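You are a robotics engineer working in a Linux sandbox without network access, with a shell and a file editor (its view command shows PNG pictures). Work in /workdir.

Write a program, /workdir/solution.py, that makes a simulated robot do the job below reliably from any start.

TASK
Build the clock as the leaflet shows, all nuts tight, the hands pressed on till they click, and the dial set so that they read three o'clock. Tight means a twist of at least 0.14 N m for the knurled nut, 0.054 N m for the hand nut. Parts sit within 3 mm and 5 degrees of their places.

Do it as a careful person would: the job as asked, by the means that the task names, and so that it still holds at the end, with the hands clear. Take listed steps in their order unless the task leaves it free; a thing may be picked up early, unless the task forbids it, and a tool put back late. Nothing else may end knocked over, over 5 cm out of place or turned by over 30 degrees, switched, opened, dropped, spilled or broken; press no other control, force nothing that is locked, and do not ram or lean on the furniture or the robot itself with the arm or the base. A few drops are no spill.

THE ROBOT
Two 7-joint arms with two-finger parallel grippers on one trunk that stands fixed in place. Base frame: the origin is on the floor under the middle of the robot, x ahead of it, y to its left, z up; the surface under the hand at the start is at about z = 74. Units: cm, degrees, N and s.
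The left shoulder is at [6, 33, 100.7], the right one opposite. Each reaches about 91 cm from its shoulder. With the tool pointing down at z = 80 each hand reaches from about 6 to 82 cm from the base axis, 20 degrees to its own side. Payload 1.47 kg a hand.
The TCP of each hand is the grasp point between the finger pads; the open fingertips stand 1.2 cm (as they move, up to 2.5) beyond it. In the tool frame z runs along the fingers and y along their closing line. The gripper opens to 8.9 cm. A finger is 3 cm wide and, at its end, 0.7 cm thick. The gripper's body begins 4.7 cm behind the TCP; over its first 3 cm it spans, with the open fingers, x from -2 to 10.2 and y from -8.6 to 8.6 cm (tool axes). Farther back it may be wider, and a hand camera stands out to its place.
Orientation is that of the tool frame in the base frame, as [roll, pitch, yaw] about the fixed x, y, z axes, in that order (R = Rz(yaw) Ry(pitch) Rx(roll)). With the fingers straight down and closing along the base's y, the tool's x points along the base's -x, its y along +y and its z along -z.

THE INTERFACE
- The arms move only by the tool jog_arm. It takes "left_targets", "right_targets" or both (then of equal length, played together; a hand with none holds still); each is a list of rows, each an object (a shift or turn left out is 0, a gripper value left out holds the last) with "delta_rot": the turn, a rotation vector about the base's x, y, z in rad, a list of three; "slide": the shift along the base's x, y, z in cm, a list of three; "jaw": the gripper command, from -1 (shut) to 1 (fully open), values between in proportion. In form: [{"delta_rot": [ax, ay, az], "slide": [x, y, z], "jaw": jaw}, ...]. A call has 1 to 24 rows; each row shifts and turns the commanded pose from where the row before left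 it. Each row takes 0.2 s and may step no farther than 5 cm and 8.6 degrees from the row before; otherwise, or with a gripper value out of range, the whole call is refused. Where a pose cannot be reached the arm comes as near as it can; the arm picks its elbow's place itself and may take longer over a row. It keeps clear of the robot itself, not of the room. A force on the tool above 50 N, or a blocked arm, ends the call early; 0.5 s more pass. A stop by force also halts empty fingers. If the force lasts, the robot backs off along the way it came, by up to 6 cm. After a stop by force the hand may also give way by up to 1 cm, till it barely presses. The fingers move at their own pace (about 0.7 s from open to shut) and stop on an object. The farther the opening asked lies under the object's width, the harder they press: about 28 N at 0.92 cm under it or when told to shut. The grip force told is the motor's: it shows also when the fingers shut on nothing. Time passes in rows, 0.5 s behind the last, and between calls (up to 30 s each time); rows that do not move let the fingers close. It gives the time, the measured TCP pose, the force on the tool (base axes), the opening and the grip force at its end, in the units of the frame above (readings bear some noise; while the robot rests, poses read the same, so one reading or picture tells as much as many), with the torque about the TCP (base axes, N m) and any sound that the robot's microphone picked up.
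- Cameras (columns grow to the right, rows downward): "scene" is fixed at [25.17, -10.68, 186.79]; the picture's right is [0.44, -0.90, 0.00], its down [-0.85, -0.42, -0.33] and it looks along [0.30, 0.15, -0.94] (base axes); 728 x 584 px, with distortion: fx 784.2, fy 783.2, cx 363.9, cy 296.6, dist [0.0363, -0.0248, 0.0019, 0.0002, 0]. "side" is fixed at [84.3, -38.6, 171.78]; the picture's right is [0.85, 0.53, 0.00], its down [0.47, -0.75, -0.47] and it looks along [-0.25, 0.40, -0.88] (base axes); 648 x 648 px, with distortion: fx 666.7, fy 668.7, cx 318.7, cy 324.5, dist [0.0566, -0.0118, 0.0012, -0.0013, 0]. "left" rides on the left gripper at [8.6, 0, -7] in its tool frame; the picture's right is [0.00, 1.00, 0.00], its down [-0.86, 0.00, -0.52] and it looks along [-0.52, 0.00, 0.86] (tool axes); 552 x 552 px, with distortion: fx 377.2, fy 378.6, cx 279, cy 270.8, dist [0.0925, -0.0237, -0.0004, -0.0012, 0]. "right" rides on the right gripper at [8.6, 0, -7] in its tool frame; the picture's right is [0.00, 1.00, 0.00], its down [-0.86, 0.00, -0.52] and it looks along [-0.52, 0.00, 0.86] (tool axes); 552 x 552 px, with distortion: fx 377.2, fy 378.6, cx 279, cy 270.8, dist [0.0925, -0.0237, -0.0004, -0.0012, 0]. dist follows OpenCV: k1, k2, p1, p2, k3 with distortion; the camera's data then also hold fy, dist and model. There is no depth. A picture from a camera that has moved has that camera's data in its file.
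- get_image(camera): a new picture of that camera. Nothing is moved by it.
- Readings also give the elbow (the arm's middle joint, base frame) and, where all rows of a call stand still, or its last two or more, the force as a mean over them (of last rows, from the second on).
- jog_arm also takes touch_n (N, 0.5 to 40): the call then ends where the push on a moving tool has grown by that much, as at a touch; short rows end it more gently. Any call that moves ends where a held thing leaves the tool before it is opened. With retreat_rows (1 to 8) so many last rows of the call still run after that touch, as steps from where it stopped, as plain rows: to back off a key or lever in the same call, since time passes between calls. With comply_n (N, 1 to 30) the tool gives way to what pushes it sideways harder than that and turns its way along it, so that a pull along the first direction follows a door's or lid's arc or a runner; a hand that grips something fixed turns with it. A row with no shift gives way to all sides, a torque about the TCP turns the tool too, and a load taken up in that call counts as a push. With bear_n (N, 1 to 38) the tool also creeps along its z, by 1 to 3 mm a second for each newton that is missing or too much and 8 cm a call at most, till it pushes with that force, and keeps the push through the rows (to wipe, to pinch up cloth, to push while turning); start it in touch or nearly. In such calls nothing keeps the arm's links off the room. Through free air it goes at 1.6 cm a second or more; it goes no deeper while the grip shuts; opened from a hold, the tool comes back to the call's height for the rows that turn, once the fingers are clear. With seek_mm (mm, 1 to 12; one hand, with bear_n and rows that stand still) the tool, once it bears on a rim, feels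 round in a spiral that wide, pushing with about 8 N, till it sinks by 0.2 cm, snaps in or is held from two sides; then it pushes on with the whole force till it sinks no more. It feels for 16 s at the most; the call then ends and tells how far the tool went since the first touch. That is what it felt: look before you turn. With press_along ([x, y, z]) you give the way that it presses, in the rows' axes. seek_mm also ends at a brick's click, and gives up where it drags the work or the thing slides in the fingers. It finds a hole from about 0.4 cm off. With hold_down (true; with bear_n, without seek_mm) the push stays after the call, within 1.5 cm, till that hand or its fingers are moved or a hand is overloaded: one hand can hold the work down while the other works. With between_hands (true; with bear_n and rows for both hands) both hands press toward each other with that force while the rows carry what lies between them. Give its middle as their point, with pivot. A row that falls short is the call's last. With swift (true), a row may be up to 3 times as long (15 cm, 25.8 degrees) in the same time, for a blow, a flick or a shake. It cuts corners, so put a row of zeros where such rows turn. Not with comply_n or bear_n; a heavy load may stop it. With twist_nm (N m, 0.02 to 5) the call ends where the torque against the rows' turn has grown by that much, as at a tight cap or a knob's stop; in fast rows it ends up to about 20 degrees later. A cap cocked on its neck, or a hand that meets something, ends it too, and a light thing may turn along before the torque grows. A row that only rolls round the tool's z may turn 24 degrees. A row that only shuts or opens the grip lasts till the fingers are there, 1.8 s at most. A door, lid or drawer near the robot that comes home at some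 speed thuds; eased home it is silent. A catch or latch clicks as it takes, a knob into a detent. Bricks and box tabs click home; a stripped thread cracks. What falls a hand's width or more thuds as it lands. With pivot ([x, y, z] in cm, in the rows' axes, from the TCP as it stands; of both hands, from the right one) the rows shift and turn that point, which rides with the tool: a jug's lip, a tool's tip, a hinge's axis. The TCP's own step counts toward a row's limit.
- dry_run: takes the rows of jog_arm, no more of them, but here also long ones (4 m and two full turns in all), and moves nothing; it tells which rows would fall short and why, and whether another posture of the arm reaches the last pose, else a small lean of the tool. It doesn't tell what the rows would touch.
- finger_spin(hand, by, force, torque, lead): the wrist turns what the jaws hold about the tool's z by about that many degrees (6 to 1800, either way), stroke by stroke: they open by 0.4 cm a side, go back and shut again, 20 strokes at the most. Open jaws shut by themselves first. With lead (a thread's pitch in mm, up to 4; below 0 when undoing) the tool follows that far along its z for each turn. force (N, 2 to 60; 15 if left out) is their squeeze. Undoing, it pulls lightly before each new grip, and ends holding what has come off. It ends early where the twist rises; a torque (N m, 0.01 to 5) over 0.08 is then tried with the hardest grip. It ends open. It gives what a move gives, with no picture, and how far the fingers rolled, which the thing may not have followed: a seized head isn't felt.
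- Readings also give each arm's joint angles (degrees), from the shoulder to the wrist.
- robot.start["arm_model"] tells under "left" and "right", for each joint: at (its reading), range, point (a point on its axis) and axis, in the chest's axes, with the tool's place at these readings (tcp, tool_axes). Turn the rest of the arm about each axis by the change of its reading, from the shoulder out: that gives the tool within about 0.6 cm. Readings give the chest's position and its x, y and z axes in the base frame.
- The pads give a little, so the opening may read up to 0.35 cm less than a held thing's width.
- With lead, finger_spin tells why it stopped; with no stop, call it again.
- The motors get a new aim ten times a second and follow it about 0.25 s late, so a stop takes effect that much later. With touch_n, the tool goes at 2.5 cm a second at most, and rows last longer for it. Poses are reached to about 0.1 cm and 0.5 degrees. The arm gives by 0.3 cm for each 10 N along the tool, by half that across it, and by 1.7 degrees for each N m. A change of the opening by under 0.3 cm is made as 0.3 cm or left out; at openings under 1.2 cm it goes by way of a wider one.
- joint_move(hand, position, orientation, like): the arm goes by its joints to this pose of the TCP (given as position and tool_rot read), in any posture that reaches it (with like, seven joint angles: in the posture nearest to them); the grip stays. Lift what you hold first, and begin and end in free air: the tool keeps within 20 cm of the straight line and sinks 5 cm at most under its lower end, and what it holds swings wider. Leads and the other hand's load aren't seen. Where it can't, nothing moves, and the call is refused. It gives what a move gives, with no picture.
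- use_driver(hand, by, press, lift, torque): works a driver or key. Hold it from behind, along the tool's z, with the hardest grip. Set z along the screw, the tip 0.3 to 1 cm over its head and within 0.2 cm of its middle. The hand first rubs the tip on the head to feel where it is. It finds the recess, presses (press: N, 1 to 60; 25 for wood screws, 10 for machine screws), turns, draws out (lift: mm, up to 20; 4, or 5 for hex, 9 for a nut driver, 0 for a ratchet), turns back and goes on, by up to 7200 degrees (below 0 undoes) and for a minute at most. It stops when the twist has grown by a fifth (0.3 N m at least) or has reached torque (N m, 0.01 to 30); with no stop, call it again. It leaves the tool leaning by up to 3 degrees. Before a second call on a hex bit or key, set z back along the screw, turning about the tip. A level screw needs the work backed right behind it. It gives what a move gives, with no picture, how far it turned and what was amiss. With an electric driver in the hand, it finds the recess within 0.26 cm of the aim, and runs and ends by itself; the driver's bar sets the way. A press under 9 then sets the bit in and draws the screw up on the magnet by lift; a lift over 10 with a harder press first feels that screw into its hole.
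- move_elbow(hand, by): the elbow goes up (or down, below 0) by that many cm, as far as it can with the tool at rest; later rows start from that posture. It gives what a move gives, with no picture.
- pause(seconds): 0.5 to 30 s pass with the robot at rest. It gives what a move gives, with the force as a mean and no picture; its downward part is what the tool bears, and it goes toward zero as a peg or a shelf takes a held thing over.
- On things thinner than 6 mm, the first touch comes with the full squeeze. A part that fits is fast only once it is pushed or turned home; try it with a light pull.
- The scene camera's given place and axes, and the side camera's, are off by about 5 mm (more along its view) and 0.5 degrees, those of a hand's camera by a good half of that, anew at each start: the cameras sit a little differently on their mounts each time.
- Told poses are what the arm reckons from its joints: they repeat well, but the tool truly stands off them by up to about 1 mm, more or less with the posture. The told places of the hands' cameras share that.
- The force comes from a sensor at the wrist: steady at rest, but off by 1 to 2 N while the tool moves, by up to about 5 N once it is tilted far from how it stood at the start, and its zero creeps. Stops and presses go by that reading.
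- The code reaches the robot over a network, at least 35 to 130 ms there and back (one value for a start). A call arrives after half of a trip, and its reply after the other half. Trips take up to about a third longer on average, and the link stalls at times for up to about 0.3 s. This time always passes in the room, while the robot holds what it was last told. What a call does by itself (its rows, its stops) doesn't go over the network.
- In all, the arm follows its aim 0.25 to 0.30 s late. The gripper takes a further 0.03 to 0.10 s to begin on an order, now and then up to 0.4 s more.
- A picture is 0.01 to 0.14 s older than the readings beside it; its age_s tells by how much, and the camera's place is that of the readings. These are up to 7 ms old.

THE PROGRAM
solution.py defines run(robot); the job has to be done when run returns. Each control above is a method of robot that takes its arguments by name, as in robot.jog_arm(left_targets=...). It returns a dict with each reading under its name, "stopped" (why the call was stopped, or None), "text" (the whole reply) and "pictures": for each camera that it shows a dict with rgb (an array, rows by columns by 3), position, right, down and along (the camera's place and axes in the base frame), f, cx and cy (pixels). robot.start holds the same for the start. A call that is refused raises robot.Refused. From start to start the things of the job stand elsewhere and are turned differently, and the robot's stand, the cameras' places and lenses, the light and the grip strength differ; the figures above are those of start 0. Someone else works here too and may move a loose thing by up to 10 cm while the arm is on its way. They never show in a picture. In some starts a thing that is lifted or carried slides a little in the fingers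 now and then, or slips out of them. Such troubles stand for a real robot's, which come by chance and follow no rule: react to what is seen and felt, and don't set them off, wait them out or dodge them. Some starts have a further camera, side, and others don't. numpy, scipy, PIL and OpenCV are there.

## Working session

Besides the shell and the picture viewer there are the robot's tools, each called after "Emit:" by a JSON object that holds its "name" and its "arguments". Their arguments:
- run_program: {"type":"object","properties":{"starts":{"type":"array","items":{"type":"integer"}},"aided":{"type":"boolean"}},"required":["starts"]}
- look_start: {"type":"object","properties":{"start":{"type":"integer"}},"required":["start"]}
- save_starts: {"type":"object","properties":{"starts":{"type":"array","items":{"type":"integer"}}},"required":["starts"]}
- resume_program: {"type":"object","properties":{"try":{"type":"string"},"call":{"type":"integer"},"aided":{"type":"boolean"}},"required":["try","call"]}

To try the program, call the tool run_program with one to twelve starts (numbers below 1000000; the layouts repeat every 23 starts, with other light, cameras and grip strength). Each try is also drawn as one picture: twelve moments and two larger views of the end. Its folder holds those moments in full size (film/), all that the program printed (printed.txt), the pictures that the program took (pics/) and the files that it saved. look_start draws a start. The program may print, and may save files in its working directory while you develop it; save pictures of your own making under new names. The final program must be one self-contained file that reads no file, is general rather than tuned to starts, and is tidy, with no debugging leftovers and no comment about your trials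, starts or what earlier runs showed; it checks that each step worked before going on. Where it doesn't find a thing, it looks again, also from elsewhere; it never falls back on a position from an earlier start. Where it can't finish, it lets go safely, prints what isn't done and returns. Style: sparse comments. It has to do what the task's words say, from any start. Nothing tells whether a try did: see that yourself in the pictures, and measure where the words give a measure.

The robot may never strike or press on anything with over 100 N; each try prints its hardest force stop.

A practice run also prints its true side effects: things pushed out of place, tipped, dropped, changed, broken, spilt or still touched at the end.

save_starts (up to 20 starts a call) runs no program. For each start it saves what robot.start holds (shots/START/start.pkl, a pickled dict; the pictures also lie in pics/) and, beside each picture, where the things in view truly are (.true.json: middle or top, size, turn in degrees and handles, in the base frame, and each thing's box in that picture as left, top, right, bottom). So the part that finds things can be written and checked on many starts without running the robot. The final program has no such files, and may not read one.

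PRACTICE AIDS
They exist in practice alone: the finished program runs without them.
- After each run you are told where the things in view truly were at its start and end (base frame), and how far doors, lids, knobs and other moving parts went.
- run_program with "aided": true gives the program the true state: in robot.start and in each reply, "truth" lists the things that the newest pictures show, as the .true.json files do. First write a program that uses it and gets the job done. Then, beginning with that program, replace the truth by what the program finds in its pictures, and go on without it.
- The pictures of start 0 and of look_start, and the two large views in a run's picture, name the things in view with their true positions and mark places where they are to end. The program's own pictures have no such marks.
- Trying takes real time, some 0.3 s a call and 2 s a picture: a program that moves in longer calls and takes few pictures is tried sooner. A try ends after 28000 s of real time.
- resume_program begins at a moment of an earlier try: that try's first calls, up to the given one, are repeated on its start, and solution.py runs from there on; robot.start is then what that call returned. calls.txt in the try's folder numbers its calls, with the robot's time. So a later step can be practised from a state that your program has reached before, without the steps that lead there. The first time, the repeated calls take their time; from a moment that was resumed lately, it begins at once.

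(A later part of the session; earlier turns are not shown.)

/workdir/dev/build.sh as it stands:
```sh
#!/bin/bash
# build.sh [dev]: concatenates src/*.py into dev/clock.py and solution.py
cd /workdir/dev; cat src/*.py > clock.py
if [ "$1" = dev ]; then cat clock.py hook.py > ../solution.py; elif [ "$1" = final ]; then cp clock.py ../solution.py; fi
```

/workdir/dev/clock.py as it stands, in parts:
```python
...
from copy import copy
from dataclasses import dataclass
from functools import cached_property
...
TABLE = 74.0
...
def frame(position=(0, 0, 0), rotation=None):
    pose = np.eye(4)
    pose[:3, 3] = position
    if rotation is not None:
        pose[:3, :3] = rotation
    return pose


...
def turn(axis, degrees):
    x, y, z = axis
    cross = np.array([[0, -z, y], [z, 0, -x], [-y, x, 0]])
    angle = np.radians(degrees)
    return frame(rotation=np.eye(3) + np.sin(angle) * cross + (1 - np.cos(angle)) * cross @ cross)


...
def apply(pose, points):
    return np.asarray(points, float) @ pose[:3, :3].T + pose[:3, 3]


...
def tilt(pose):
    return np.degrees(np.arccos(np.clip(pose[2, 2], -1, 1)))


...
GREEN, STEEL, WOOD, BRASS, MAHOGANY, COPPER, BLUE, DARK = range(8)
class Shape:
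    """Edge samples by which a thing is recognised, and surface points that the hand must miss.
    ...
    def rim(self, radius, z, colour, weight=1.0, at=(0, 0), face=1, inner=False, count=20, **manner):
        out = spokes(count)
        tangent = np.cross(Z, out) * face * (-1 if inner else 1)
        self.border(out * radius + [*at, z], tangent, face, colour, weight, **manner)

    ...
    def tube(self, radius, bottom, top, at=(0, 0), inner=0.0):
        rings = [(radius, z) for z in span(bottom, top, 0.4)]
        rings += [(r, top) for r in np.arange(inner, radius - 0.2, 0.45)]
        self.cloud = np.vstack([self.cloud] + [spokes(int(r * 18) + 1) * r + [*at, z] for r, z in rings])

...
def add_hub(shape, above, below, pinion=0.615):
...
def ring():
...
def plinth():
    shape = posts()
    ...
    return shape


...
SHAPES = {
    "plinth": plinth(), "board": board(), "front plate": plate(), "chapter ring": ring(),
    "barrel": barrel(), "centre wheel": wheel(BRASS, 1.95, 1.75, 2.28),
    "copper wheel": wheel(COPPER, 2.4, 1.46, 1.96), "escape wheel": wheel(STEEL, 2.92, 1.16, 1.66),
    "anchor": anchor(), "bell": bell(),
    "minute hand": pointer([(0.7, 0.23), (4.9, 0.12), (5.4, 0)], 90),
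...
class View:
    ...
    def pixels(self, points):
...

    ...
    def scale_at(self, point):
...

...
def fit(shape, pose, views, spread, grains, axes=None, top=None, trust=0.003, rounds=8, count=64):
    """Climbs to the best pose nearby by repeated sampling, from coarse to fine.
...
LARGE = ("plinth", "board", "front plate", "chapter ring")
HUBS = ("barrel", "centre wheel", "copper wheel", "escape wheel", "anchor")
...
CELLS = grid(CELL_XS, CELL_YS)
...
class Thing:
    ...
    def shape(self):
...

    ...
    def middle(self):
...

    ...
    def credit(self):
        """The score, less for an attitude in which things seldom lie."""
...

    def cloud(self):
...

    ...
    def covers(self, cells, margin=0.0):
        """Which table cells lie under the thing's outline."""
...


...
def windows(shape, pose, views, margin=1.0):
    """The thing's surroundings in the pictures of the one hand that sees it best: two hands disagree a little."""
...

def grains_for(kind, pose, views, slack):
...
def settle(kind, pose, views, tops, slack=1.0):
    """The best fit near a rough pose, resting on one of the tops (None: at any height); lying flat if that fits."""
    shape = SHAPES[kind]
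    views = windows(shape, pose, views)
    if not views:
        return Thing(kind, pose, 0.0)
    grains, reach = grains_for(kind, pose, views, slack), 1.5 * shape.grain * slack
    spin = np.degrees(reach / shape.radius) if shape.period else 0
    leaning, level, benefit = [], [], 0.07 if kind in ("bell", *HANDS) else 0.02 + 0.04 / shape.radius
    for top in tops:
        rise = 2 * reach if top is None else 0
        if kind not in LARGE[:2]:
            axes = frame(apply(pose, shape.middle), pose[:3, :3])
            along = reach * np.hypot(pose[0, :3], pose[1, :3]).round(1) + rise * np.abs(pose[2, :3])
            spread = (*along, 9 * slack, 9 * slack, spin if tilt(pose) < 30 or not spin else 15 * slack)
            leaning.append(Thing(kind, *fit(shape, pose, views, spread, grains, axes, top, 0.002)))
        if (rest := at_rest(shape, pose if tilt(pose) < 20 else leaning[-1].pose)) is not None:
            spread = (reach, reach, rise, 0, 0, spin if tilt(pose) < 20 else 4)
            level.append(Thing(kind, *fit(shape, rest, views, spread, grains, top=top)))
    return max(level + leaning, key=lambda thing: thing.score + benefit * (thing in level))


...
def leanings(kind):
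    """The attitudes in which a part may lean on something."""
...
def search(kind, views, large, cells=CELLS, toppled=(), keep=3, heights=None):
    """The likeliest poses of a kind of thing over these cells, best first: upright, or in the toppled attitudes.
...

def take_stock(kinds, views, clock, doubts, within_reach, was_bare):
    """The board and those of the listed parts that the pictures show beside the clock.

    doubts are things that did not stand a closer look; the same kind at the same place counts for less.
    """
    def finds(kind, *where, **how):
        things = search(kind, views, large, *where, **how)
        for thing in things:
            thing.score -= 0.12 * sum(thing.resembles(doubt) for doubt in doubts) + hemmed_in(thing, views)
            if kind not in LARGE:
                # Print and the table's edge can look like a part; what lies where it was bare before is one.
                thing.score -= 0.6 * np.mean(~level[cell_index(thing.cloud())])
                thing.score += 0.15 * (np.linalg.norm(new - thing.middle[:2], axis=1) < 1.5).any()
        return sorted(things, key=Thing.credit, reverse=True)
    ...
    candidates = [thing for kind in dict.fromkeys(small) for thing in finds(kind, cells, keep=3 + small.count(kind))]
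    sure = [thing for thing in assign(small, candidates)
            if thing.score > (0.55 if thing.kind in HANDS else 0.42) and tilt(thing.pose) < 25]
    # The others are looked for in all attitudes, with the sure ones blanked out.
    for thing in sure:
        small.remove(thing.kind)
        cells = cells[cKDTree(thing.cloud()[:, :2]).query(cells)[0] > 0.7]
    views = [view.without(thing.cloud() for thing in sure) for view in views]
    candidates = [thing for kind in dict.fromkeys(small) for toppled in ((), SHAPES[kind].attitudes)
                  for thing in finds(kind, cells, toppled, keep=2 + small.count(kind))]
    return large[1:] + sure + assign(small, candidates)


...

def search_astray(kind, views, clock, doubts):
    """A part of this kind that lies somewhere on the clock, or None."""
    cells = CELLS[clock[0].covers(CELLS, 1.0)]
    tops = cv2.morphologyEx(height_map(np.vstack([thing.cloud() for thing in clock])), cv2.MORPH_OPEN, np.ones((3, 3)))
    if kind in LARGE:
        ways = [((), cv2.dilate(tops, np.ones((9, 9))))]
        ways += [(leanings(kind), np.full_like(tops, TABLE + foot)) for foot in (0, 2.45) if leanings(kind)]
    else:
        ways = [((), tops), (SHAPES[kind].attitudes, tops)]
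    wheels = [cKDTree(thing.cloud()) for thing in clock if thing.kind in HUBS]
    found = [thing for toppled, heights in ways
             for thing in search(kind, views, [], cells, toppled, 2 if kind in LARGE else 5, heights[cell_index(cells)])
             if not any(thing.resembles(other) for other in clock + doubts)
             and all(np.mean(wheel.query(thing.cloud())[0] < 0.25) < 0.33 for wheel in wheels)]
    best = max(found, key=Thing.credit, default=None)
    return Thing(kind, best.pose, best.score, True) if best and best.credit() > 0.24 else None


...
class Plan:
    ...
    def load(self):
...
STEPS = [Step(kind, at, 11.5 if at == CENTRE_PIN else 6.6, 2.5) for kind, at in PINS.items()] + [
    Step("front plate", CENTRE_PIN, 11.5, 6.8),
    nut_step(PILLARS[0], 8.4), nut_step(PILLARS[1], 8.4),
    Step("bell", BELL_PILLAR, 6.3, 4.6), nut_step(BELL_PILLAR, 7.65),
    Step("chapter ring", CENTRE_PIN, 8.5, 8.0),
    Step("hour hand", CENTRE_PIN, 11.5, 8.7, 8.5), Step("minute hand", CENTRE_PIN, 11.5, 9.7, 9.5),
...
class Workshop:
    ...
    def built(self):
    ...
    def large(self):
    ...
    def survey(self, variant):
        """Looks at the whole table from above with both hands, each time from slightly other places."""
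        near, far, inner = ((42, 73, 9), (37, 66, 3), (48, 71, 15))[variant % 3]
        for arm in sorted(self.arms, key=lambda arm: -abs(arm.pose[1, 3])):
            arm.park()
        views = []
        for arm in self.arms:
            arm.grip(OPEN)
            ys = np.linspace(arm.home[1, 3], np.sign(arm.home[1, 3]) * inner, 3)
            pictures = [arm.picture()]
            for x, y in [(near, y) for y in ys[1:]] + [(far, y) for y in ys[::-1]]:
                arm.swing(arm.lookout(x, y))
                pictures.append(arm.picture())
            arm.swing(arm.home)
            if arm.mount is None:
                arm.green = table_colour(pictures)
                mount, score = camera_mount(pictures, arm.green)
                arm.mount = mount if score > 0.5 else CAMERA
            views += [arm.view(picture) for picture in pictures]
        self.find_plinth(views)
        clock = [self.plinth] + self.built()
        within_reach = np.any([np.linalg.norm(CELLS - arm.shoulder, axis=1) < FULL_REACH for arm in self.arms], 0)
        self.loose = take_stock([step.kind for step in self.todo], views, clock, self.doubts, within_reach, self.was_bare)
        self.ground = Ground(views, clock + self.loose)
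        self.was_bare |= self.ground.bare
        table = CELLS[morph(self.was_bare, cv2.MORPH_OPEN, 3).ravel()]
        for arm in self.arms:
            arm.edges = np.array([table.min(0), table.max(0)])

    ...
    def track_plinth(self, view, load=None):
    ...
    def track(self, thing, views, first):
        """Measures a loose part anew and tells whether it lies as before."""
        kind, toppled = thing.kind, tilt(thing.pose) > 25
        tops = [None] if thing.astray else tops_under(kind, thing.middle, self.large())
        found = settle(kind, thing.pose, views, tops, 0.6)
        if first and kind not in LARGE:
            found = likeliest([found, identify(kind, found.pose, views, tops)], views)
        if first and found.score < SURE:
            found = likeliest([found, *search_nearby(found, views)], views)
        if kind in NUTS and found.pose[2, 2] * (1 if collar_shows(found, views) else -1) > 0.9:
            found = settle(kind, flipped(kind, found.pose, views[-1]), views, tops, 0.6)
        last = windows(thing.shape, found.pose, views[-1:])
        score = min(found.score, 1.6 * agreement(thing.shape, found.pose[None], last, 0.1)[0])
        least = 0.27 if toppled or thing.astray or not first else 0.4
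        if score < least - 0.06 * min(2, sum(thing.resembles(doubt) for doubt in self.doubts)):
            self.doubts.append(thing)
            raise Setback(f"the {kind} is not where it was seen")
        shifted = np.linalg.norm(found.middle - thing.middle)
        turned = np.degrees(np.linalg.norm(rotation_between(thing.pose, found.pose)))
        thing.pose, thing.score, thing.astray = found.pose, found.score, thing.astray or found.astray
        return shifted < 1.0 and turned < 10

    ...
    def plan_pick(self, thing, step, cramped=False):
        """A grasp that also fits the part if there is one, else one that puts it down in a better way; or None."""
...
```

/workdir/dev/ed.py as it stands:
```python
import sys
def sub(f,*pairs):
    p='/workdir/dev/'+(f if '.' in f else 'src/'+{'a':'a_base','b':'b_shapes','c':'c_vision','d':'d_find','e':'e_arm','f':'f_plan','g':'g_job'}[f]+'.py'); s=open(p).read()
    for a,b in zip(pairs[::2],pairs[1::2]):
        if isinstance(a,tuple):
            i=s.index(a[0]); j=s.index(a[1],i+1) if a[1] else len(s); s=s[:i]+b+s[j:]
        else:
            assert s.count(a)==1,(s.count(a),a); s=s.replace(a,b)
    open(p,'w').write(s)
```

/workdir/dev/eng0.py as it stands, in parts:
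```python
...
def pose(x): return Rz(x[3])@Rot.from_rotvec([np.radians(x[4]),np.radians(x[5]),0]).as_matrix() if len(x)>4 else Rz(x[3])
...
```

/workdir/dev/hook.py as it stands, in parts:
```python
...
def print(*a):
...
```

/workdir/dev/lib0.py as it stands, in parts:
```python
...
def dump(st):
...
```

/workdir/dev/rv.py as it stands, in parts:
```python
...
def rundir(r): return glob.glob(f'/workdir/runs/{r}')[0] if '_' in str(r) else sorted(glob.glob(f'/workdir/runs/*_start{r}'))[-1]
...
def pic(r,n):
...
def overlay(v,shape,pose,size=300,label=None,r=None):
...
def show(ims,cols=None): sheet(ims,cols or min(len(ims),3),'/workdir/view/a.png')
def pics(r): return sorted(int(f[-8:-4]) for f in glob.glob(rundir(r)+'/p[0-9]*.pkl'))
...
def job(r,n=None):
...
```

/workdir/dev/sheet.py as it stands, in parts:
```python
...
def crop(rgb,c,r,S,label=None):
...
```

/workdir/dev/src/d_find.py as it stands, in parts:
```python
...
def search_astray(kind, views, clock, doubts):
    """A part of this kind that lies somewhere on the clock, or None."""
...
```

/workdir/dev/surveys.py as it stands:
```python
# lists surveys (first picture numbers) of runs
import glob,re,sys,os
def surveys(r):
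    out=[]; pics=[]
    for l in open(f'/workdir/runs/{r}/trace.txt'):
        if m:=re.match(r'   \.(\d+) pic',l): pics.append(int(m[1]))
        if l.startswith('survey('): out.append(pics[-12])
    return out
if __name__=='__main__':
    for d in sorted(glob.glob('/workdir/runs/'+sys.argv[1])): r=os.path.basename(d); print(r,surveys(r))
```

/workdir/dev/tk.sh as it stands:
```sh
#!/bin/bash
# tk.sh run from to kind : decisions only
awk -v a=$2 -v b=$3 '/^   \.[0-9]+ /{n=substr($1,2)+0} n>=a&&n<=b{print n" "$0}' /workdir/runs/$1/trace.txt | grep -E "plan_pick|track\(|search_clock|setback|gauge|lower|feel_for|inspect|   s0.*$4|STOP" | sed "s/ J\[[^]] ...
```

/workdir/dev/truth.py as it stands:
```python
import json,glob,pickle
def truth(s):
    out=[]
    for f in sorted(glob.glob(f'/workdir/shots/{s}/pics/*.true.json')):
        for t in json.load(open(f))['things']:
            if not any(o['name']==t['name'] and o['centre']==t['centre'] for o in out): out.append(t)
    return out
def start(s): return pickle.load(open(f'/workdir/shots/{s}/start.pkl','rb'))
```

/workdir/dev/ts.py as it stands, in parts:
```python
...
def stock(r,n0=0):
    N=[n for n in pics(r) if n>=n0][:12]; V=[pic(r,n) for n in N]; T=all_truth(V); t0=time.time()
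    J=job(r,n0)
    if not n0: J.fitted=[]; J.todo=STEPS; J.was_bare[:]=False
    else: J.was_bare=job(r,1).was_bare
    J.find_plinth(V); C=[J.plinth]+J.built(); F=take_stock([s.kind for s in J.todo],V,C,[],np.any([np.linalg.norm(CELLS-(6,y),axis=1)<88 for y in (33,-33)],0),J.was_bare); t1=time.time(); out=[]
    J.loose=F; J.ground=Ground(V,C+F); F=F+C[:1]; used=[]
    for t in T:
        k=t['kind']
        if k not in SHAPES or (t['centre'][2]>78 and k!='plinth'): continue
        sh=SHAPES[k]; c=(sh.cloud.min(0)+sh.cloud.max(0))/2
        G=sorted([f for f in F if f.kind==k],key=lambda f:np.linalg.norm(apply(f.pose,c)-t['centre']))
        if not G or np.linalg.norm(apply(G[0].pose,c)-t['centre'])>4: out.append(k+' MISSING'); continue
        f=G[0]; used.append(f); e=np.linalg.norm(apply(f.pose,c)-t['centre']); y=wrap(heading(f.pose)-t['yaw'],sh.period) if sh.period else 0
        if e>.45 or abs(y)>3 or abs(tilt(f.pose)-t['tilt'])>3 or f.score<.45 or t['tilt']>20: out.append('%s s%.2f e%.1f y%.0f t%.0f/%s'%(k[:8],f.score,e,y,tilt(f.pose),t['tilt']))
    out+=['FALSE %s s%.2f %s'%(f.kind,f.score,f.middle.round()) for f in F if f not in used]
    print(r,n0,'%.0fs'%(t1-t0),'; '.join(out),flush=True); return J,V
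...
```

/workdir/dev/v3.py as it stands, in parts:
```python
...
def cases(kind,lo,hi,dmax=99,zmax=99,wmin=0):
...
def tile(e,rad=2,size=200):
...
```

```bash
cd /workdir/dev; export OMP_NUM_THREADS=1; cat > v15.py <<'E'
from rv import *
ims=[]
for r,n,kind in (('026_start118',491,'copper wheel'),('026_start132',431,'escape wheel'),('026_start128',478,'escape wheel'),('026_start136',602,'bell')):
    V=[pic(r,n-2),pic(r,n)]; t=[t for w in V for t in w.T if t['kind']==kind][0]; c=np.array(t['centre'])
    cells=CELLS[np.linalg.norm(CELLS-c[:2]-.6,axis=1)<2.3]
    F=search(kind,V,[],cells,leanings(kind),1,np.full(len(cells),74.2)); print(r,t['centre'],t['tilt'],t['foot_top_z'],[(round(f.score,2),round(tilt(f.pose)),f.cloud()[:,2].min().round(1)) for f in F])
    ims+=[overlay(v,F[0].shape,F[0].pose,250,r=4*v.scale_at(c)) if F else crop(v.rgb,v.pixels(c),80,250) for v in V]
show(ims,4)
E
python v15.py
```

```text
026_start118 [54.0, 42.1, 75.7] 125 [72.4, 79.0] [(0.33, 126, np.float64(74.3))]
026_start132 [42.3, -20.7, 75.4] 67 [72.4, 78.4] [(0.23, 85, np.float64(74.0))]
026_start128 [48.1, -20.9, 75.8] 97 [73.8, 77.8] [(0.29, 98, np.float64(74.5))]
026_start136 [60.5, 26.7, 75.6] 18 [74.0, 77.2] [(0.32, 21, np.float64(73.8))]
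```

View /workdir/view/a.png

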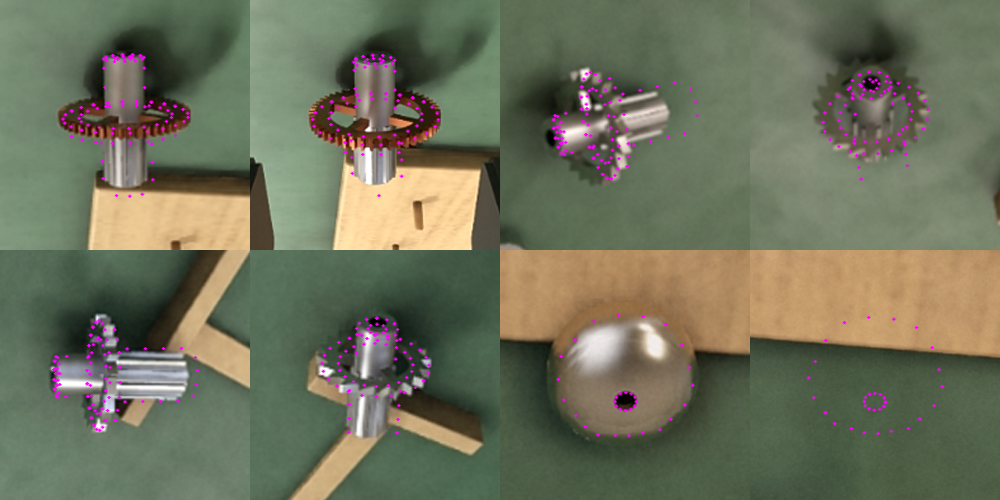

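```bash
cd /workdir/dev; export OMP_NUM_THREADS=1; cat > v16.py <<'E'
from v3 import *
ims=[]
for kind in ('centre wheel','copper wheel','escape wheel'):
    G=cases(kind,30,150,19,77,8); print(kind,len(G))
    L=sorted([min(g,key=lambda e:e[6]) for g in G.values()],key=lambda e:e[6])[:4]
    ims+=[tile(e,2.8,250) for e in L]+[np.zeros((250,250,3),np.uint8)]*(4-len(L))
show(ims,4)
E
python v16.py
```

```text
centre wheel 0
copper wheel 0
escape wheel 0
```

View /workdir/view/a.png

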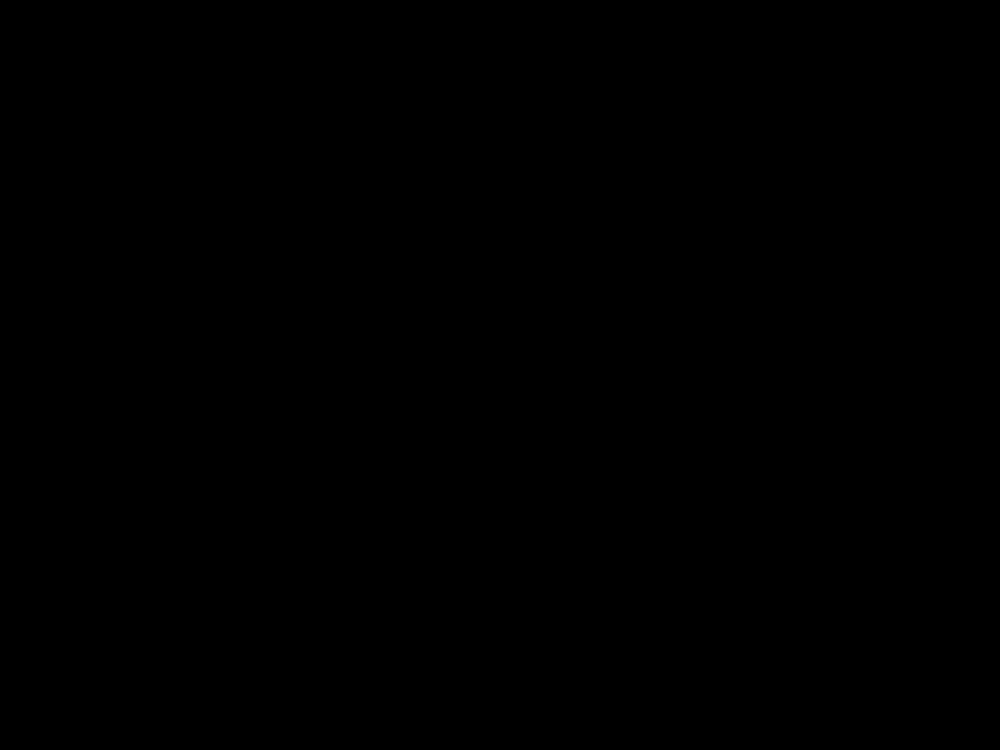

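```bash
cd /workdir/dev; export OMP_NUM_THREADS=1; sed -i 's/cases(kind,30,150,19,77,8)/cases(kind,30,150,19,77,2.5)/' v16.py; python v16.py
```

```text
centre wheel 9
copper wheel 20
escape wheel 9
```

View /workdir/view/a.png

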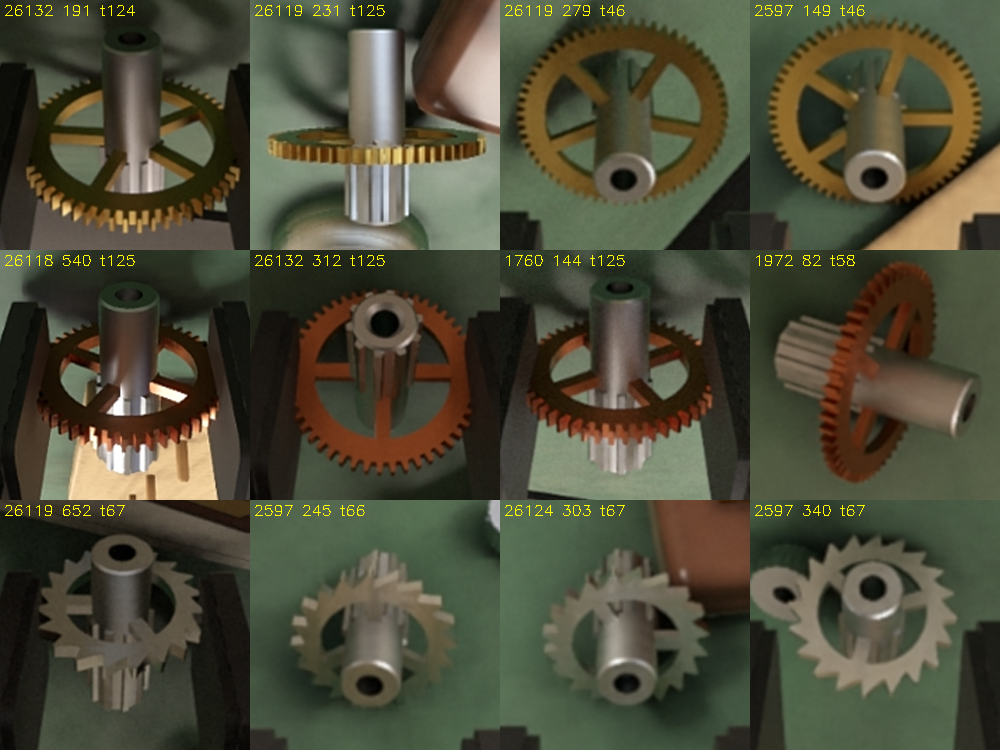

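```bash
cd /workdir/dev; export OMP_NUM_THREADS=1; cat > v17.py <<'E'
from rv import *
import clock
from tracks import tracks
I=pickle.load(open('index.pkl','rb'))
def dataset():
    if os.path.exists('topp.pkl'): return pickle.load(open('topp.pkl','rb'))
    out=[]; seen=set()
    for e in I:
        if e[2] in HUBS[1:4] and e[4]>30 and e[6]<24 and e[3][2]<77 and e[9]>8.8 and e[0][:3]>='019':
            if e[1]+2 in pics(e[0]) and (k:=(e[0],e[2],e[3])) not in seen:
                V=[pic(e[0],e[1]),pic(e[0],e[1]+2)]
                if V[1].rep[V[1].side+'_opening']<8 or np.linalg.norm(V[0].pose[:3,3]-V[1].pose[:3,3])<3: continue
                seen.add(k); c=np.array(e[3]); cells=CELLS[np.linalg.norm(CELLS-c[:2],axis=1)<1.8]; sh=SHAPES[e[2]]
                A=[a for a in sh.attitudes if abs(tilt(a)-e[4])<8] or [turn(Y,e[4])]
                F=search(e[2],V,[],cells,A,1,np.full(len(cells),74.0+(c[2]>76.2)))
                ok=F and abs(tilt(F[0].pose)-e[4])<7 and np.linalg.norm(apply(F[0].pose,(0,0,2.1))-c)<.45
                print(e[0],e[1],e[2],e[4],ok,F and '%.2f t%.0f'%(F[0].score,tilt(F[0].pose)),flush=True)
                if ok: out.append((e[0],e[1],e[2],e[4],c,F[0].pose))
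    pickle.dump(out,open('topp.pkl','wb')); return out
D=dataset()
E
python v17.py | awk '{print $1,$2,$3,$5,$6,$7,$8}' | sed 's/_start/:/' | column -c 160
```

```text
bash: column: command not found
Traceback (most recent call last):
  File "/workdir/dev/v17.py", line 20, in <module>
    D=dataset()
  File "/workdir/dev/v17.py", line 12, in dataset
    if V[1].rep[V[1].side+'_opening']<8 or np.linalg.norm(V[0].pose[:3,3]-V[1].pose[:3,3])<3: continue
       ~~~~~~~~^^^^^^^^^^^^^^^^^^^^^^
KeyError: 'left_opening'
```

```bash
cd /workdir/dev; export OMP_NUM_THREADS=1; sed -i "s/if V\[1\].rep\[V\[1\].side+'_opening'\]<8 or /if /" v17.py; python v17.py | awk '{print $1,$2,$3,$5,$6,$7,$8}' | sed 's/_start/:/' | paste - - -
```

```text
024:90 108 centre 46 True 0.66 t46	025:92 211 copper 59 True 0.73 t59	025:92 283 escape 66 True 0.35 t70
025:97 147 centre 46 True 0.68 t46	025:97 218 copper 35 False 0.63 t34	025:97 243 escape 66 False 0.39 t70
025:97 332 escape 67 True 0.37 t70	026:115 203 copper 59 True 0.49 t59	026:118 487 copper 125 True 0.30 t126
026:118 580 copper 59 True 0.62 t59	026:119 220 centre 125 False 0.61 t46	026:119 275 centre 46 True 0.71 t46
026:119 340 copper 59 True 0.62 t59	026:119 391 copper 59 True 0.43 t59	026:119 644 escape 67 True 0.31 t70
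026:119 1477 escape 67 False 0.28 t59	026:119 2177 escape 67 False 0.48 t67	026:122 237 copper 59 True 0.64 t59
026:122 332 escape 66 True 0.29 t70	026:124 138 centre 46 True 0.63 t46	026:124 223 copper 59 True 0.61 t59
026:124 299 escape 67 True 0.50 t70	026:128 171 copper 59 True 0.58 t59	026:128 215 copper 59 True 0.42 t59
026:128 308 escape 67 True 0.37 t70	026:128 476 escape 97 True 0.29 t98	026:128 1373 escape 97 True 0.26 t94
026:132 183 centre 124 True 0.39 t125	026:132 230 centre 46 True 0.70 t46	026:132 304 copper 125 True 0.41 t126
026:132 352 copper 59 True 0.60 t59	026:132 429 escape 67 False 0.22 t84	026:136 257 centre 46 True 0.70 t46
026:136 363 escape 67 True 0.30 t70	019:72 115 copper 59 True 0.58 t59	019:82 80 copper 59 True 0.55 t59
```

```bash
cd /workdir/dev; export OMP_NUM_THREADS=1; cat > v18.py <<'E'
from v17 import *
def mk(colour,top,inner,outer,pin=.82,pol=False,sh=.2,side=True,wd=1.,hubw=1.):
    s=Shape(colour,(0,0,top),outer+.08,polished=pol); add_hub(s,top,top-.3,pinion=pin); s.edges[:,13]*=hubw
    for z,face in ((top,1),(top-.3,-1)):
        s.rim(outer,z,colour,1.2*wd,face=face,count=24,shading=sh,sideways=side); s.rim(inner,z,colour,.8*wd,face=face,inner=True)
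    s.tube(outer-.08,top-.3,top); return s
P={'centre wheel':(BRASS,1.95,1.75,2.28),'copper wheel':(COPPER,2.4,1.46,1.96),'escape wheel':(STEEL,2.92,1.16,1.66)}
sel=[d for d in D if d[2]=='escape wheel' or d[3]>100]
W=[windows(SHAPES[d[2]],d[5],[pic(d[0],d[1]),pic(d[0],d[1]+2)]) for d in sel]
print([(d[2][:2],d[3]) for d in sel])
for kw in eval(sys.argv[1]):
    o=[];e=[]
    for d,V in zip(sel,W):
        s=mk(*P[d[2]],**kw); p,sc=fit(s,d[5],V,(.15,.15,.15,3,3,0),(.2,.1),frame(apply(d[5],s.middle),d[5][:3,:3])); o.append(sc); e.append((np.linalg.norm(apply(p,(0,0,2.1))-d[4]),abs(tilt(p)-d[3])))
    print(kw,np.array(o),np.mean(e,0),flush=True)
E
python v18.py "[{},dict(pin=.74),dict(pin=.68),dict(pin=.62)]" > o1.txt & python v18.py "[dict(pin=.72,pol=True),dict(pin=.72,side=False),dict(pin=.72,sh=0),dict(pin=.72,sh=.5),dict(pin=.72,wd=.5)]" > o2.txt; wait; cat o1.txt; tail -n +2 o2.txt
```

```text
[('es', 66), ('es', 67), ('co', 125), ('es', 67), ('es', 66), ('es', 67), ('es', 67), ('es', 97), ('es', 97), ('ce', 124), ('co', 125), ('es', 67)]
{} [0.35 0.37 0.31 0.34 0.29 0.51 0.37 0.29 0.26 0.41 0.41 0.3 ] [0.22 2.02]
{'pin': 0.74} [0.36 0.37 0.33 0.35 0.3  0.51 0.38 0.3  0.29 0.43 0.43 0.31] [0.22 2.06]
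{'pin': 0.68} [0.37 0.37 0.33 0.32 0.3  0.51 0.38 0.3  0.28 0.42 0.4  0.31] [0.22 2.25]
{'pin': 0.62} [0.36 0.37 0.33 0.28 0.31 0.52 0.38 0.29 0.26 0.41 0.37 0.31] [0.23 2.31]
{'pin': 0.72, 'pol': True} [0.31 0.33 0.36 0.42 0.32 0.51 0.39 0.53 0.39 0.44 0.44 0.38] [0.22 2.59]
{'pin': 0.72, 'side': False} [0.37 0.37 0.35 0.36 0.3  0.51 0.38 0.3  0.3  0.39 0.43 0.31] [0.22 2.21]
{'pin': 0.72, 'sh': 0} [0.37 0.37 0.33 0.34 0.29 0.5  0.38 0.32 0.31 0.43 0.44 0.31] [0.23 2.26]
{'pin': 0.72, 'sh': 0.5} [0.36 0.37 0.34 0.32 0.31 0.51 0.38 0.29 0.27 0.42 0.39 0.31] [0.21 1.96]
{'pin': 0.72, 'wd': 0.5} [0.39 0.4  0.35 0.37 0.34 0.5  0.42 0.34 0.35 0.43 0.44 0.35] [0.22 2.  ]
```

```bash
cd /workdir/dev; export OMP_NUM_THREADS=1; cat > e11.py <<'E'
from ed import sub
sub('b',"pinion=0.82","pinion=0.73","    shape.tube(outer - 0.08, top - 0.3, top)\n","    shape.tube(outer - 0.08, top - 0.3, top)\n    shape.tube(0.7, 0, 0.3, inner=0.7)\n",
"polished=False):","gloss=0):","self.period, self.grain, self.polished = period, grain, polished","self.period, self.grain, self.gloss = period, grain, gloss",
"if not self.polished:","if not self.gloss:","> 0.4 * np.sum((eyes","> self.gloss * np.sum((eyes","polished=colour == STEEL","gloss=0.4 * (colour == STEEL)","polished=True","gloss=0.4")
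E
python e11.py; ./build.sh dev; sed -i 's/polished=pol/gloss=pol/' v18.py;  python v18.py "[dict(pin=.73,pol=p) for p in (.01,.1,.2,.3)]"; python - <<'E'
from rv import *
for k in HUBS[1:4]: print(k,[round(tilt(a)) for a in SHAPES[k].attitudes])
E
```

```text
[('es', 66), ('es', 67), ('co', 125), ('es', 67), ('es', 66), ('es', 67), ('es', 67), ('es', 97), ('es', 97), ('ce', 124), ('co', 125), ('es', 67)]
{'pin': 0.73, 'pol': 0.01} [0.37 0.37 0.39 0.32 0.29 0.5  0.38 0.49 0.37 0.49 0.41 0.3 ] [0.22 3.34]
{'pin': 0.73, 'pol': 0.1} [0.36 0.37 0.45 0.42 0.28 0.49 0.37 0.52 0.4  0.51 0.4  0.3 ] [0.21 3.02]
{'pin': 0.73, 'pol': 0.2} [0.35 0.36 0.44 0.4  0.33 0.48 0.43 0.55 0.36 0.5  0.42 0.35] [0.24 2.54]
{'pin': 0.73, 'pol': 0.3} [0.35 0.36 0.42 0.41 0.33 0.48 0.43 0.58 0.37 0.46 0.47 0.37] [0.24 2.73]
centre wheel [125, 48, 180]
copper wheel [61, 126, 180]
escape wheel [71, 128, 180]
```

```bash
cd /workdir/dev; export OMP_NUM_THREADS=1; cat > e12.py <<'E'
from ed import sub
sub('b',"    shape.tube(outer - 0.08, top - 0.3, top)\n    shape.tube(0.7, 0, 0.3, inner=0.7)\n","    shape.tube(tips, top - 0.3, top)\n",
"def wheel(colour, top, inner, outer):","def wheel(colour, top, inner, outer, tips):",
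"wheel(BRASS, 1.95, 1.75, 2.28)","wheel(BRASS, 1.95, 1.75, 2.28, 2.2)","wheel(COPPER, 2.4, 1.46, 1.96)","wheel(COPPER, 2.4, 1.46, 1.96, 1.88)","wheel(STEEL, 2.92, 1.16, 1.66)","wheel(STEEL, 2.92, 1.16, 1.66, 1.72)")
E
python e12.py; ./build.sh dev; cat > v19.py <<'E'
from rv import *
import re
kind='escape wheel'; sh=SHAPES[kind]; print([round(tilt(a)) for a in sh.attitudes]); R={}
for d in sorted(glob.glob('/workdir/runs/02[4-6]_*')):
    r=os.path.basename(d); n=0
    for l in open(d+'/trace.txt'):
        if m:=re.match(r'   \.(\d+) pic',l): n=int(m[1])
        if m:=re.match(r'(track|gauge|inspect|recheck)\(.*escape wheel at \[(.*?)\] y\S+ t[01] \| err \[(.*?)\].*true tilt [01] ',l):
            p=np.array(m[2].split(),float); true=p-np.array(m[3].split(),float); v=pic(r,n); W=windows(sh,frame(p),[v]); o=[]
            for g in (0,.25):
                sh.gloss=g; q,s=fit(sh,frame(p),W,(.12,.12,0,0,0,0),grains_for(kind,frame(p),W,.6)); o+=[s,np.linalg.norm((q[:3,3]-true)[:2])]; o.append(q[:2,3])
            R.setdefault(m[1],[]).append([o[0],o[1],o[3],o[4],np.linalg.norm(o[2]-o[5])])
for k,L in R.items(): A=np.array(L); print(k,len(A),'min',A.min(0),'mean',A.mean(0),'max',A.max(0))
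E
python v19.py
```

```text
[67, 131, 180]
track 56 min [0.37 0.01 0.44 0.01 0.  ] mean [0.5  0.1  0.57 0.1  0.01] max [0.64 0.2  0.65 0.21 0.02]
gauge 27 min [0.38 0.01 0.42 0.01 0.  ] mean [0.47 0.12 0.5  0.12 0.01] max [0.54 0.28 0.57 0.28 0.03]
recheck 33 min [0.4  0.01 0.41 0.02 0.  ] mean [0.45 0.1  0.46 0.11 0.01] max [0.54 0.29 0.55 0.29 0.05]
inspect 18 min [0.4  0.01 0.46 0.02 0.  ] mean [0.46 0.08 0.51 0.08 0.01] max [0.53 0.17 0.57 0.17 0.02]
```

```bash
cd /workdir/dev; export OMP_NUM_THREADS=1; cat > e13.py <<'E'
from ed import sub
sub('b',"    shape = Shape(colour, (0, 0, top), outer + 0.08)","    shape = Shape(colour, (0, 0, top), outer + 0.08, gloss=0.25 * (colour == STEEL))")
sub('d',"if found.score > 0.42]","if found.score > 0.02]","found.score - 0.05, True","found.score - 0.04, True")
E
python e13.py; ./build.sh dev; python v14.py '026_start1[12][2458]' > o1.txt & python v14.py '026_start1[13][269]' >o2.txt; wait; cat o1.txt o2.txt | sed 's/array//; s/start//' | cut -c1-90; python v14.py '025*' | sed 's/array//; s/start//' | cut -c1-90
```

```text
118 33 barrel  0 [('s0.36 t0', ([ 0.1, -0.2, -0. ]))] 1s
118 232 centre wheel  [] [] 0s
118 334 centre wheel astray 46 [('s0.24 t46', ([-0.2,  0. , -0.2]))] 1s
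118 491 copper wheel  125 [('s0.31 t126', ([0.1, 0. , 0.4]))] 1s
118 983 bell  165 [('s0.63 t165', ([-0.2,  0. ,  0. ]))] 1s
118 1211 bell  180 [('s0.68 t180', ([ 0. , -0.1,  0.1]))] 1s
122 910 knurled nut astray 0 [('s0.22 t90', ([ 1.2,  1.1, -4.5]))] 0s
122 969 knurled nut astray 0 [('s0.30 t90', ([-0.4, -0.1, -3.6]))] 0s
122 1012 knurled nut astray 0 [('s0.23 t32', ([ 0.6,  2.5, -3.1]))] 0s
122 1055 knurled nut astray [] [('s0.21 t90', [])] 0s
122 1131 knurled nut  [] [('s0.22 t106', [])] 0s
128 478 escape wheel  97 [('s0.53 t99', ([ 0.1, -0.1,  0.1]))] 0s
128 1638 hand nut  [] [('s0.09 t32', [])] 0s
128 1725 hand nut  [] [] 0s
128 1770 hand nut  [] [] 0s
119 1165 bell  180 [('s0.51 t180', ([-0. , -0.1,  0. ]))] 1s
119 1328 knurled nut astray 0 [('s0.31 t0', ([ 0.1, -0.1,  0.1]))] 0s
119 1660 knurled nut astray [] [('s0.19 t69', [])] 0s
132 143 centre wheel  0 [('s0.29 t0', ([0.2, 0.2, 0.4]))] 1s
132 431 escape wheel  67 [('s0.27 t67', ([ 0.2, -0.3, -0. ]))] 1s
132 1920 hand nut astray [] [('s0.32 t25', [])] 0s
132 1979 hand nut astray [] [('s0.13 t63', [])] 0s
136 602 bell  18 [('s0.28 t21', ([-0.1, -0.1, -0.2]))] 1s
136 1090 hand nut  [] [('s0.13 t113', [])] 0s
136 1132 hand nut  [] [('s0.13 t46', [])] 0s
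136 1242 hand nut  [] [] 0s
136 1286 hand nut  [] [('s0.15 t110', [])] 0s
102 74 barrel  12 [('s0.37 t10', ([0.2, 0.1, 0.1]))] 1s
114 275 barrel  [] [('s0.34 t100', [])] 1s
```

```bash
cd /workdir/dev; export OMP_NUM_THREADS=1; sed -i 's/if found.score > 0.02\]/if found.score > 0.4]/' src/d_find.py; ./build.sh dev; cat > v20.py <<'E'
from rv import *
import re
def searches(r):
    P=[];kind=None
    for l in open(rundir(r)+'/trace.txt'):
        if m:=re.match(r'   \.(\d+) pic',l): P.append(int(m[1]))
        if m:=re.match(r'## setback: (?:TEST drop of the|no|the) (chapter ring|front plate)',l): kind=m[1]
        if l.startswith('## fitted'): kind=None
        if m:=re.match(r'track_plinth.*at \[(.*?)\] y(\S+)',l): pl=frame(np.array(m[1].split(),float))@turn(Z,float(m[2]))
        if l.startswith('search_clock') and kind: yield kind,P[-3:],pl
ims=[]
for r in sys.argv[1:]:
  for kind,N,pl in list(searches(r))[:3]:
    J=job(r,N[0]); J.plinth.pose=pl; V=[pic(r,n) for n in N]; J.track_plinth(V[1]); t0=time.time(); f=search_astray(kind,V,[J.plinth]+J.built(),[]); T=[(t['centre'],t['tilt']) for v in V for t in v.T if t['kind']==kind][:1]
    o=''
    if f:
        J.loose=[t for t in J.loose if t.kind!=kind]+[f]; p=J.plan_pick(f,[s for s in STEPS if s.kind==kind][0]); o=p and 'cost %.1f direct %s pitch %.0f lean %.0f'%(p.cost,p.direct,p.load().pitch,180-tilt(p.tool))
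        ims.append(overlay(V[1],f.shape,f.pose,250))
    print(r,N,kind,T,f and ('%.2f'%f.score,f.middle,round(tilt(f.pose))),o,'%.0fs'%(time.time()-t0),flush=True)
if ims: show(ims,4)
E
python v20.py 026_start132 026_start119 026_start115 026_start122 026_start124 026_start128 026_start118 026_start136| cut -c5-190
```

```text
start132 [1316, 1318, 1320] chapter ring [([61.5, -16.9, 80.7], 48)] ('0.67', array([ 61.59, -17.11,  80.81]), 48) cost 5.9 direct True pitch 20 lean 32 4s
start132 [1364, 1366, 1368] chapter ring [([61.5, -16.9, 80.7], 48)] ('0.65', array([ 61.6 , -17.11,  80.81]), 48) cost 5.6 direct True pitch 20 lean 32 3s
start132 [1413, 1415, 1417] chapter ring [([61.5, -16.9, 80.7], 48)] ('0.67', array([ 61.59, -17.05,  80.89]), 48) cost 5.9 direct True pitch 20 lean 32 3s
start119 [1707, 1709, 1711] chapter ring [] ('0.67', array([63.43, -9.37, 80.69]), 40) cost 20.3 direct False pitch 60 lean 30 3s
start119 [1756, 1758, 1760] chapter ring [] ('0.65', array([63.49, -9.43, 80.33]), 40) cost 19.3 direct False pitch 60 lean 30 3s
start119 [1805, 1807, 1809] chapter ring [] ('0.66', array([63.45, -9.31, 80.67]), 40) cost 19.8 direct False pitch 60 lean 30 3s
start115 [493, 495, 497] front plate [([62.8, 2.5, 77.3], 0)] ('0.50', array([62.82,  2.39, 76.89]), 0) cost 0.6 direct True pitch 0 lean 0 1s
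start115 [526, 528, 530] front plate [([62.8, 2.5, 77.3], 0)] ('0.52', array([62.81,  2.41, 76.91]), 0) cost 0.6 direct True pitch 0 lean 0 1s
start115 [577, 579, 581] front plate [([62.8, 2.5, 77.3], 0)] ('0.53', array([62.81,  2.41, 76.94]), 0) cost 0.6 direct True pitch 0 lean 0 1s
start136 [472, 474, 476] front plate [([54.1, -41.2, 76.0], 11)] ('0.25', array([54.04, -5.41, 76.43]), 0) cost 1.7 direct True pitch 0 lean 0 1s
```

```bash
cd /workdir/dev; export OMP_NUM_THREADS=1; ls ../runs/026_start122 | grep -v "^p[0-9]\|^state"; python - <<'E'
import pickle
I=pickle.load(open('index.pkl','rb')); seen={}
for e in I:
    if e[0]=='026_start122' and e[2]=='knurled nut' and e[1]>600: seen.setdefault((tuple(round(x) for x in e[3]),e[4]),[]).append(e[1])
for k,v in seen.items(): print(k,v[0],v[-1],len(v))
E
./tk.sh 026_start122 640 770 "knurled nut" 110 | grep -v "plan_pick\|track:"
```

```text
calls.txt
film
film.png
pics
printed.txt
solution.py
trace.txt
((90, 18, 75), 0) 608 710 7
((58, -32, 75), 0) 615 635 9
((84, -40, 75), 0) 623 662 9
((67, -19, 87), 0) 639 639 1
((67, -19, 84), 0) 642 642 1
((67, -19, 82), 0) 648 1124 42
((67, -36, 76), 0) 691 1144 38
((48, -24, 75), 0) 722 774 13
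((60, -5, 87), 0) 778 778 1
((60, -5, 84), 0) 781 781 1
((60, -5, 82), 0) 787 1124 50
646 .646 1117s jog_a r3 {seek_mm: 3, bear_n: 4} p[67.22 -18.78 84.5] F[1. 0.2 0.6] w2.13 STOP : it sank and be
648 lower: True dz 0.11 off [0.03 -0.01]
652 inspect: s0.61 dz 0.26 yaw 160.0 [67.33 -19.05 81.32] y96 t0 | err [0.13 -0.35 -0.48] y0.0 T 0
662 gauge: s0.67 inhand [-1.06 -0. 2.92] lean 20.0 [84.54 -40.47 73.98] y-0 t0 | err [0.04 -0.07 -0.02] y0.0 T
664 ## setback: TEST drop of the knurled nut
694 s0.65 [90.52 18.24 74.] y0 t0 | err [0.22 0.14 0.] y0.0 T 0
694 s0.42 [66.69 -35.18 74.] y0 t0 | err [-0.11 0.52 -1.7] y0.0 T 0
700 search_clock: s0.38 [59.38 -10.01 76.78] y28 t73 | err [-8.34 8.43 -5.44] y0.0 T 0
710 gauge: s0.76 inhand [-1.82 -0. 2.55] lean 60.0 [90.2 18.23 73.99] y-0 t0 | err [-0.1 0.13 -0.01] y0.0 T 0
728 gauge: s0.74 inhand [0.05 -0. 2.72] lean 0.0 [48.1 -24.14 74.06] y-45 t0 | err [0. 0.06 0.06] y0.0 T 0
729 .729 1249s jog_a l6 {touch_n: 8} p[48.14 -24.17 79.83] F[-0.3 -0.5 0.4] w0.00 STOP : the held thing left t
729 ## setback: the knurled nut slipped out of the fingers
759 s0.96 [48.28 -24.18 74.] y0 t0 | err [0.18 0.02 0.] y0.0 T 0
759 s0.39 [67.05 -35.14 74.] y0 t0 | err [0.25 0.56 -1.7] y0.0 T 0
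765 search_clock: s0.38 [57.35 -5.91 76.94] y28 t73 | err [-10.36 12.53 -5.28] y0.0 T 0
```

```bash
cd /workdir/dev; export OMP_NUM_THREADS=1; cat > e14.py <<'E'
from ed import sub
sub('d',
"leaning.append(Thing(kind, *fit(shape, pose, views, spread, grains, axes, top, 0.002)))","leaning.append(Thing(kind, *fit(shape, pose, views, spread, grains, axes, top, 0.002), top is None))",
"level.append(Thing(kind, *fit(shape, rest, views, spread, grains, top=top)))","level.append(Thing(kind, *fit(shape, rest, views, spread, grains, top=top), top is None))",
"def take_stock(kinds, views, clock, doubts, within_reach, was_bare):","def take_stock(kinds, views, clock, doubts, handled, within_reach, was_bare):",
"""    doubts are things that did not stand a closer look; the same kind at the same place counts for less.
""","""    doubts are things that did not stand a closer look; the same kind at the same place counts for less.
    Kinds that were handled may also have fallen onto the plate or the ring.
""",
("    candidates = [thing for kind in dict.fromkeys(small) for toppled in ((), SHAPES","    return large[1:] + sure"),'''    candidates = []
    flats = [(CELLS[thing.covers(CELLS)], thing.middle[2]) for thing in large if thing.kind in LARGE[2:]]
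    for kind in dict.fromkeys(small):
        for toppled in ((), SHAPES[kind].attitudes):
            candidates += finds(kind, cells, toppled, keep=2 + small.count(kind))
            for over, top in flats if kind in handled else []:
                finds_there = [thing for z in (TABLE, top) for thing in finds(kind, over, toppled, 1, np.full(len(over), z))]
                candidates += [thing for thing in finds_there if thing.score > 0.42]
''',
("    return [Thing(found.kind, found.pose, found.score - 0.04, True)","\n\ndef search_astray"),'''    found = search(thing.kind, views, [], cells, leanings(thing.kind), 1, heights)
    return [replace(thing, score=thing.score - 0.04) for thing in found if thing.score > 0.4]
''',
"    return Thing(kind, best.pose, best.score, True) if best and best.credit() > 0.24 else None","    return best if best and best.credit() > 0.24 else None")
sub('a',"import dataclass","import dataclass, replace")
sub('g',"thing.astray or found.astray","found.astray",
"        self.loose = take_stock([step.kind for step in self.todo], views, clock, self.doubts, within_reach, self.was_bare)",
"        self.loose = take_stock([step.kind for step in self.todo], views, clock, self.doubts, self.handled,\n                                within_reach, self.was_bare)")
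sub('ts.py',"V,C,[],np.any","V,C,[],J.handled|({J.todo[0].kind} if n0 else set()),np.any","if not n0: J.fitted=[];","if not n0: J.handled=set(); J.fitted=[];")
E
python e14.py; ./build.sh dev; python surveys.py '026_start122' '026_start124'; (python ts.py 026_start122:670 026_start122:735 026_start128:1644 026_start128:1687 026_start128:1731 026_start128:1776 026_start118:989 > o1.txt & python ts.py  026_start136:1096 026_start136:1138 026_start132:852 026_start132:1787 026_start128:441 026_start128:401 026_start118:1074 > o2.txt; wait); cat o1.txt o2.txt | cut -c5-220
```

```text
026_start122 [4, 45, 138, 202, 296, 391, 434, 539, 602, 670, 735, 810, 867, 916, 975, 1018, 1061, 1094, 1152, 1224, 1325, 1401]
start122 670 11s 
start122 735 10s plinth s0.43 e0.2 y-0 t0/0
start128 1644 8s escape wheel MISSING; hand nut s0.58 e0.2 y0 t90/90
start128 1687 9s escape wheel MISSING; hand nut s0.58 e0.2 y0 t90/90
start128 1731 9s escape wheel MISSING; hand nut s0.56 e0.2 y0 t90/90
start128 1776 9s escape wheel MISSING; hand nut s0.55 e0.2 y0 t90/90
start118 989 12s bell s0.69 e0.2 y0 t165/165; knurled  s0.86 e0.1 y0 t0/180
start136 1096 7s hand nut s0.46 e0.2 y0 t90/90
start136 1138 8s hand nut s0.48 e0.2 y0 t90/90
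start132 852 8s knurled  s0.85 e0.1 y0 t0/180; hand nut s0.96 e0.3 y0 t0/180
start132 1787 9s knurled nut MISSING; hand nut MISSING; FALSE hand nut s0.32 [ 63. -21.  75.]
start128 441 37s escape wheel MISSING; anchor MISSING; knurled  s0.54 e0.2 y0 t0/13; FALSE escape wheel s0.62 [39.  9. 76.]
start128 401 44s escape wheel MISSING; anchor s0.48 e0.3 y-0 t68/68; knurled  s0.54 e0.1 y0 t0/13; FALSE escape wheel s0.32 [85. 67. 76.]
start118 1074 14s bell s0.73 e0.2 y0 t166/165; knurled  s0.78 e0.1 y0 t0/180
```

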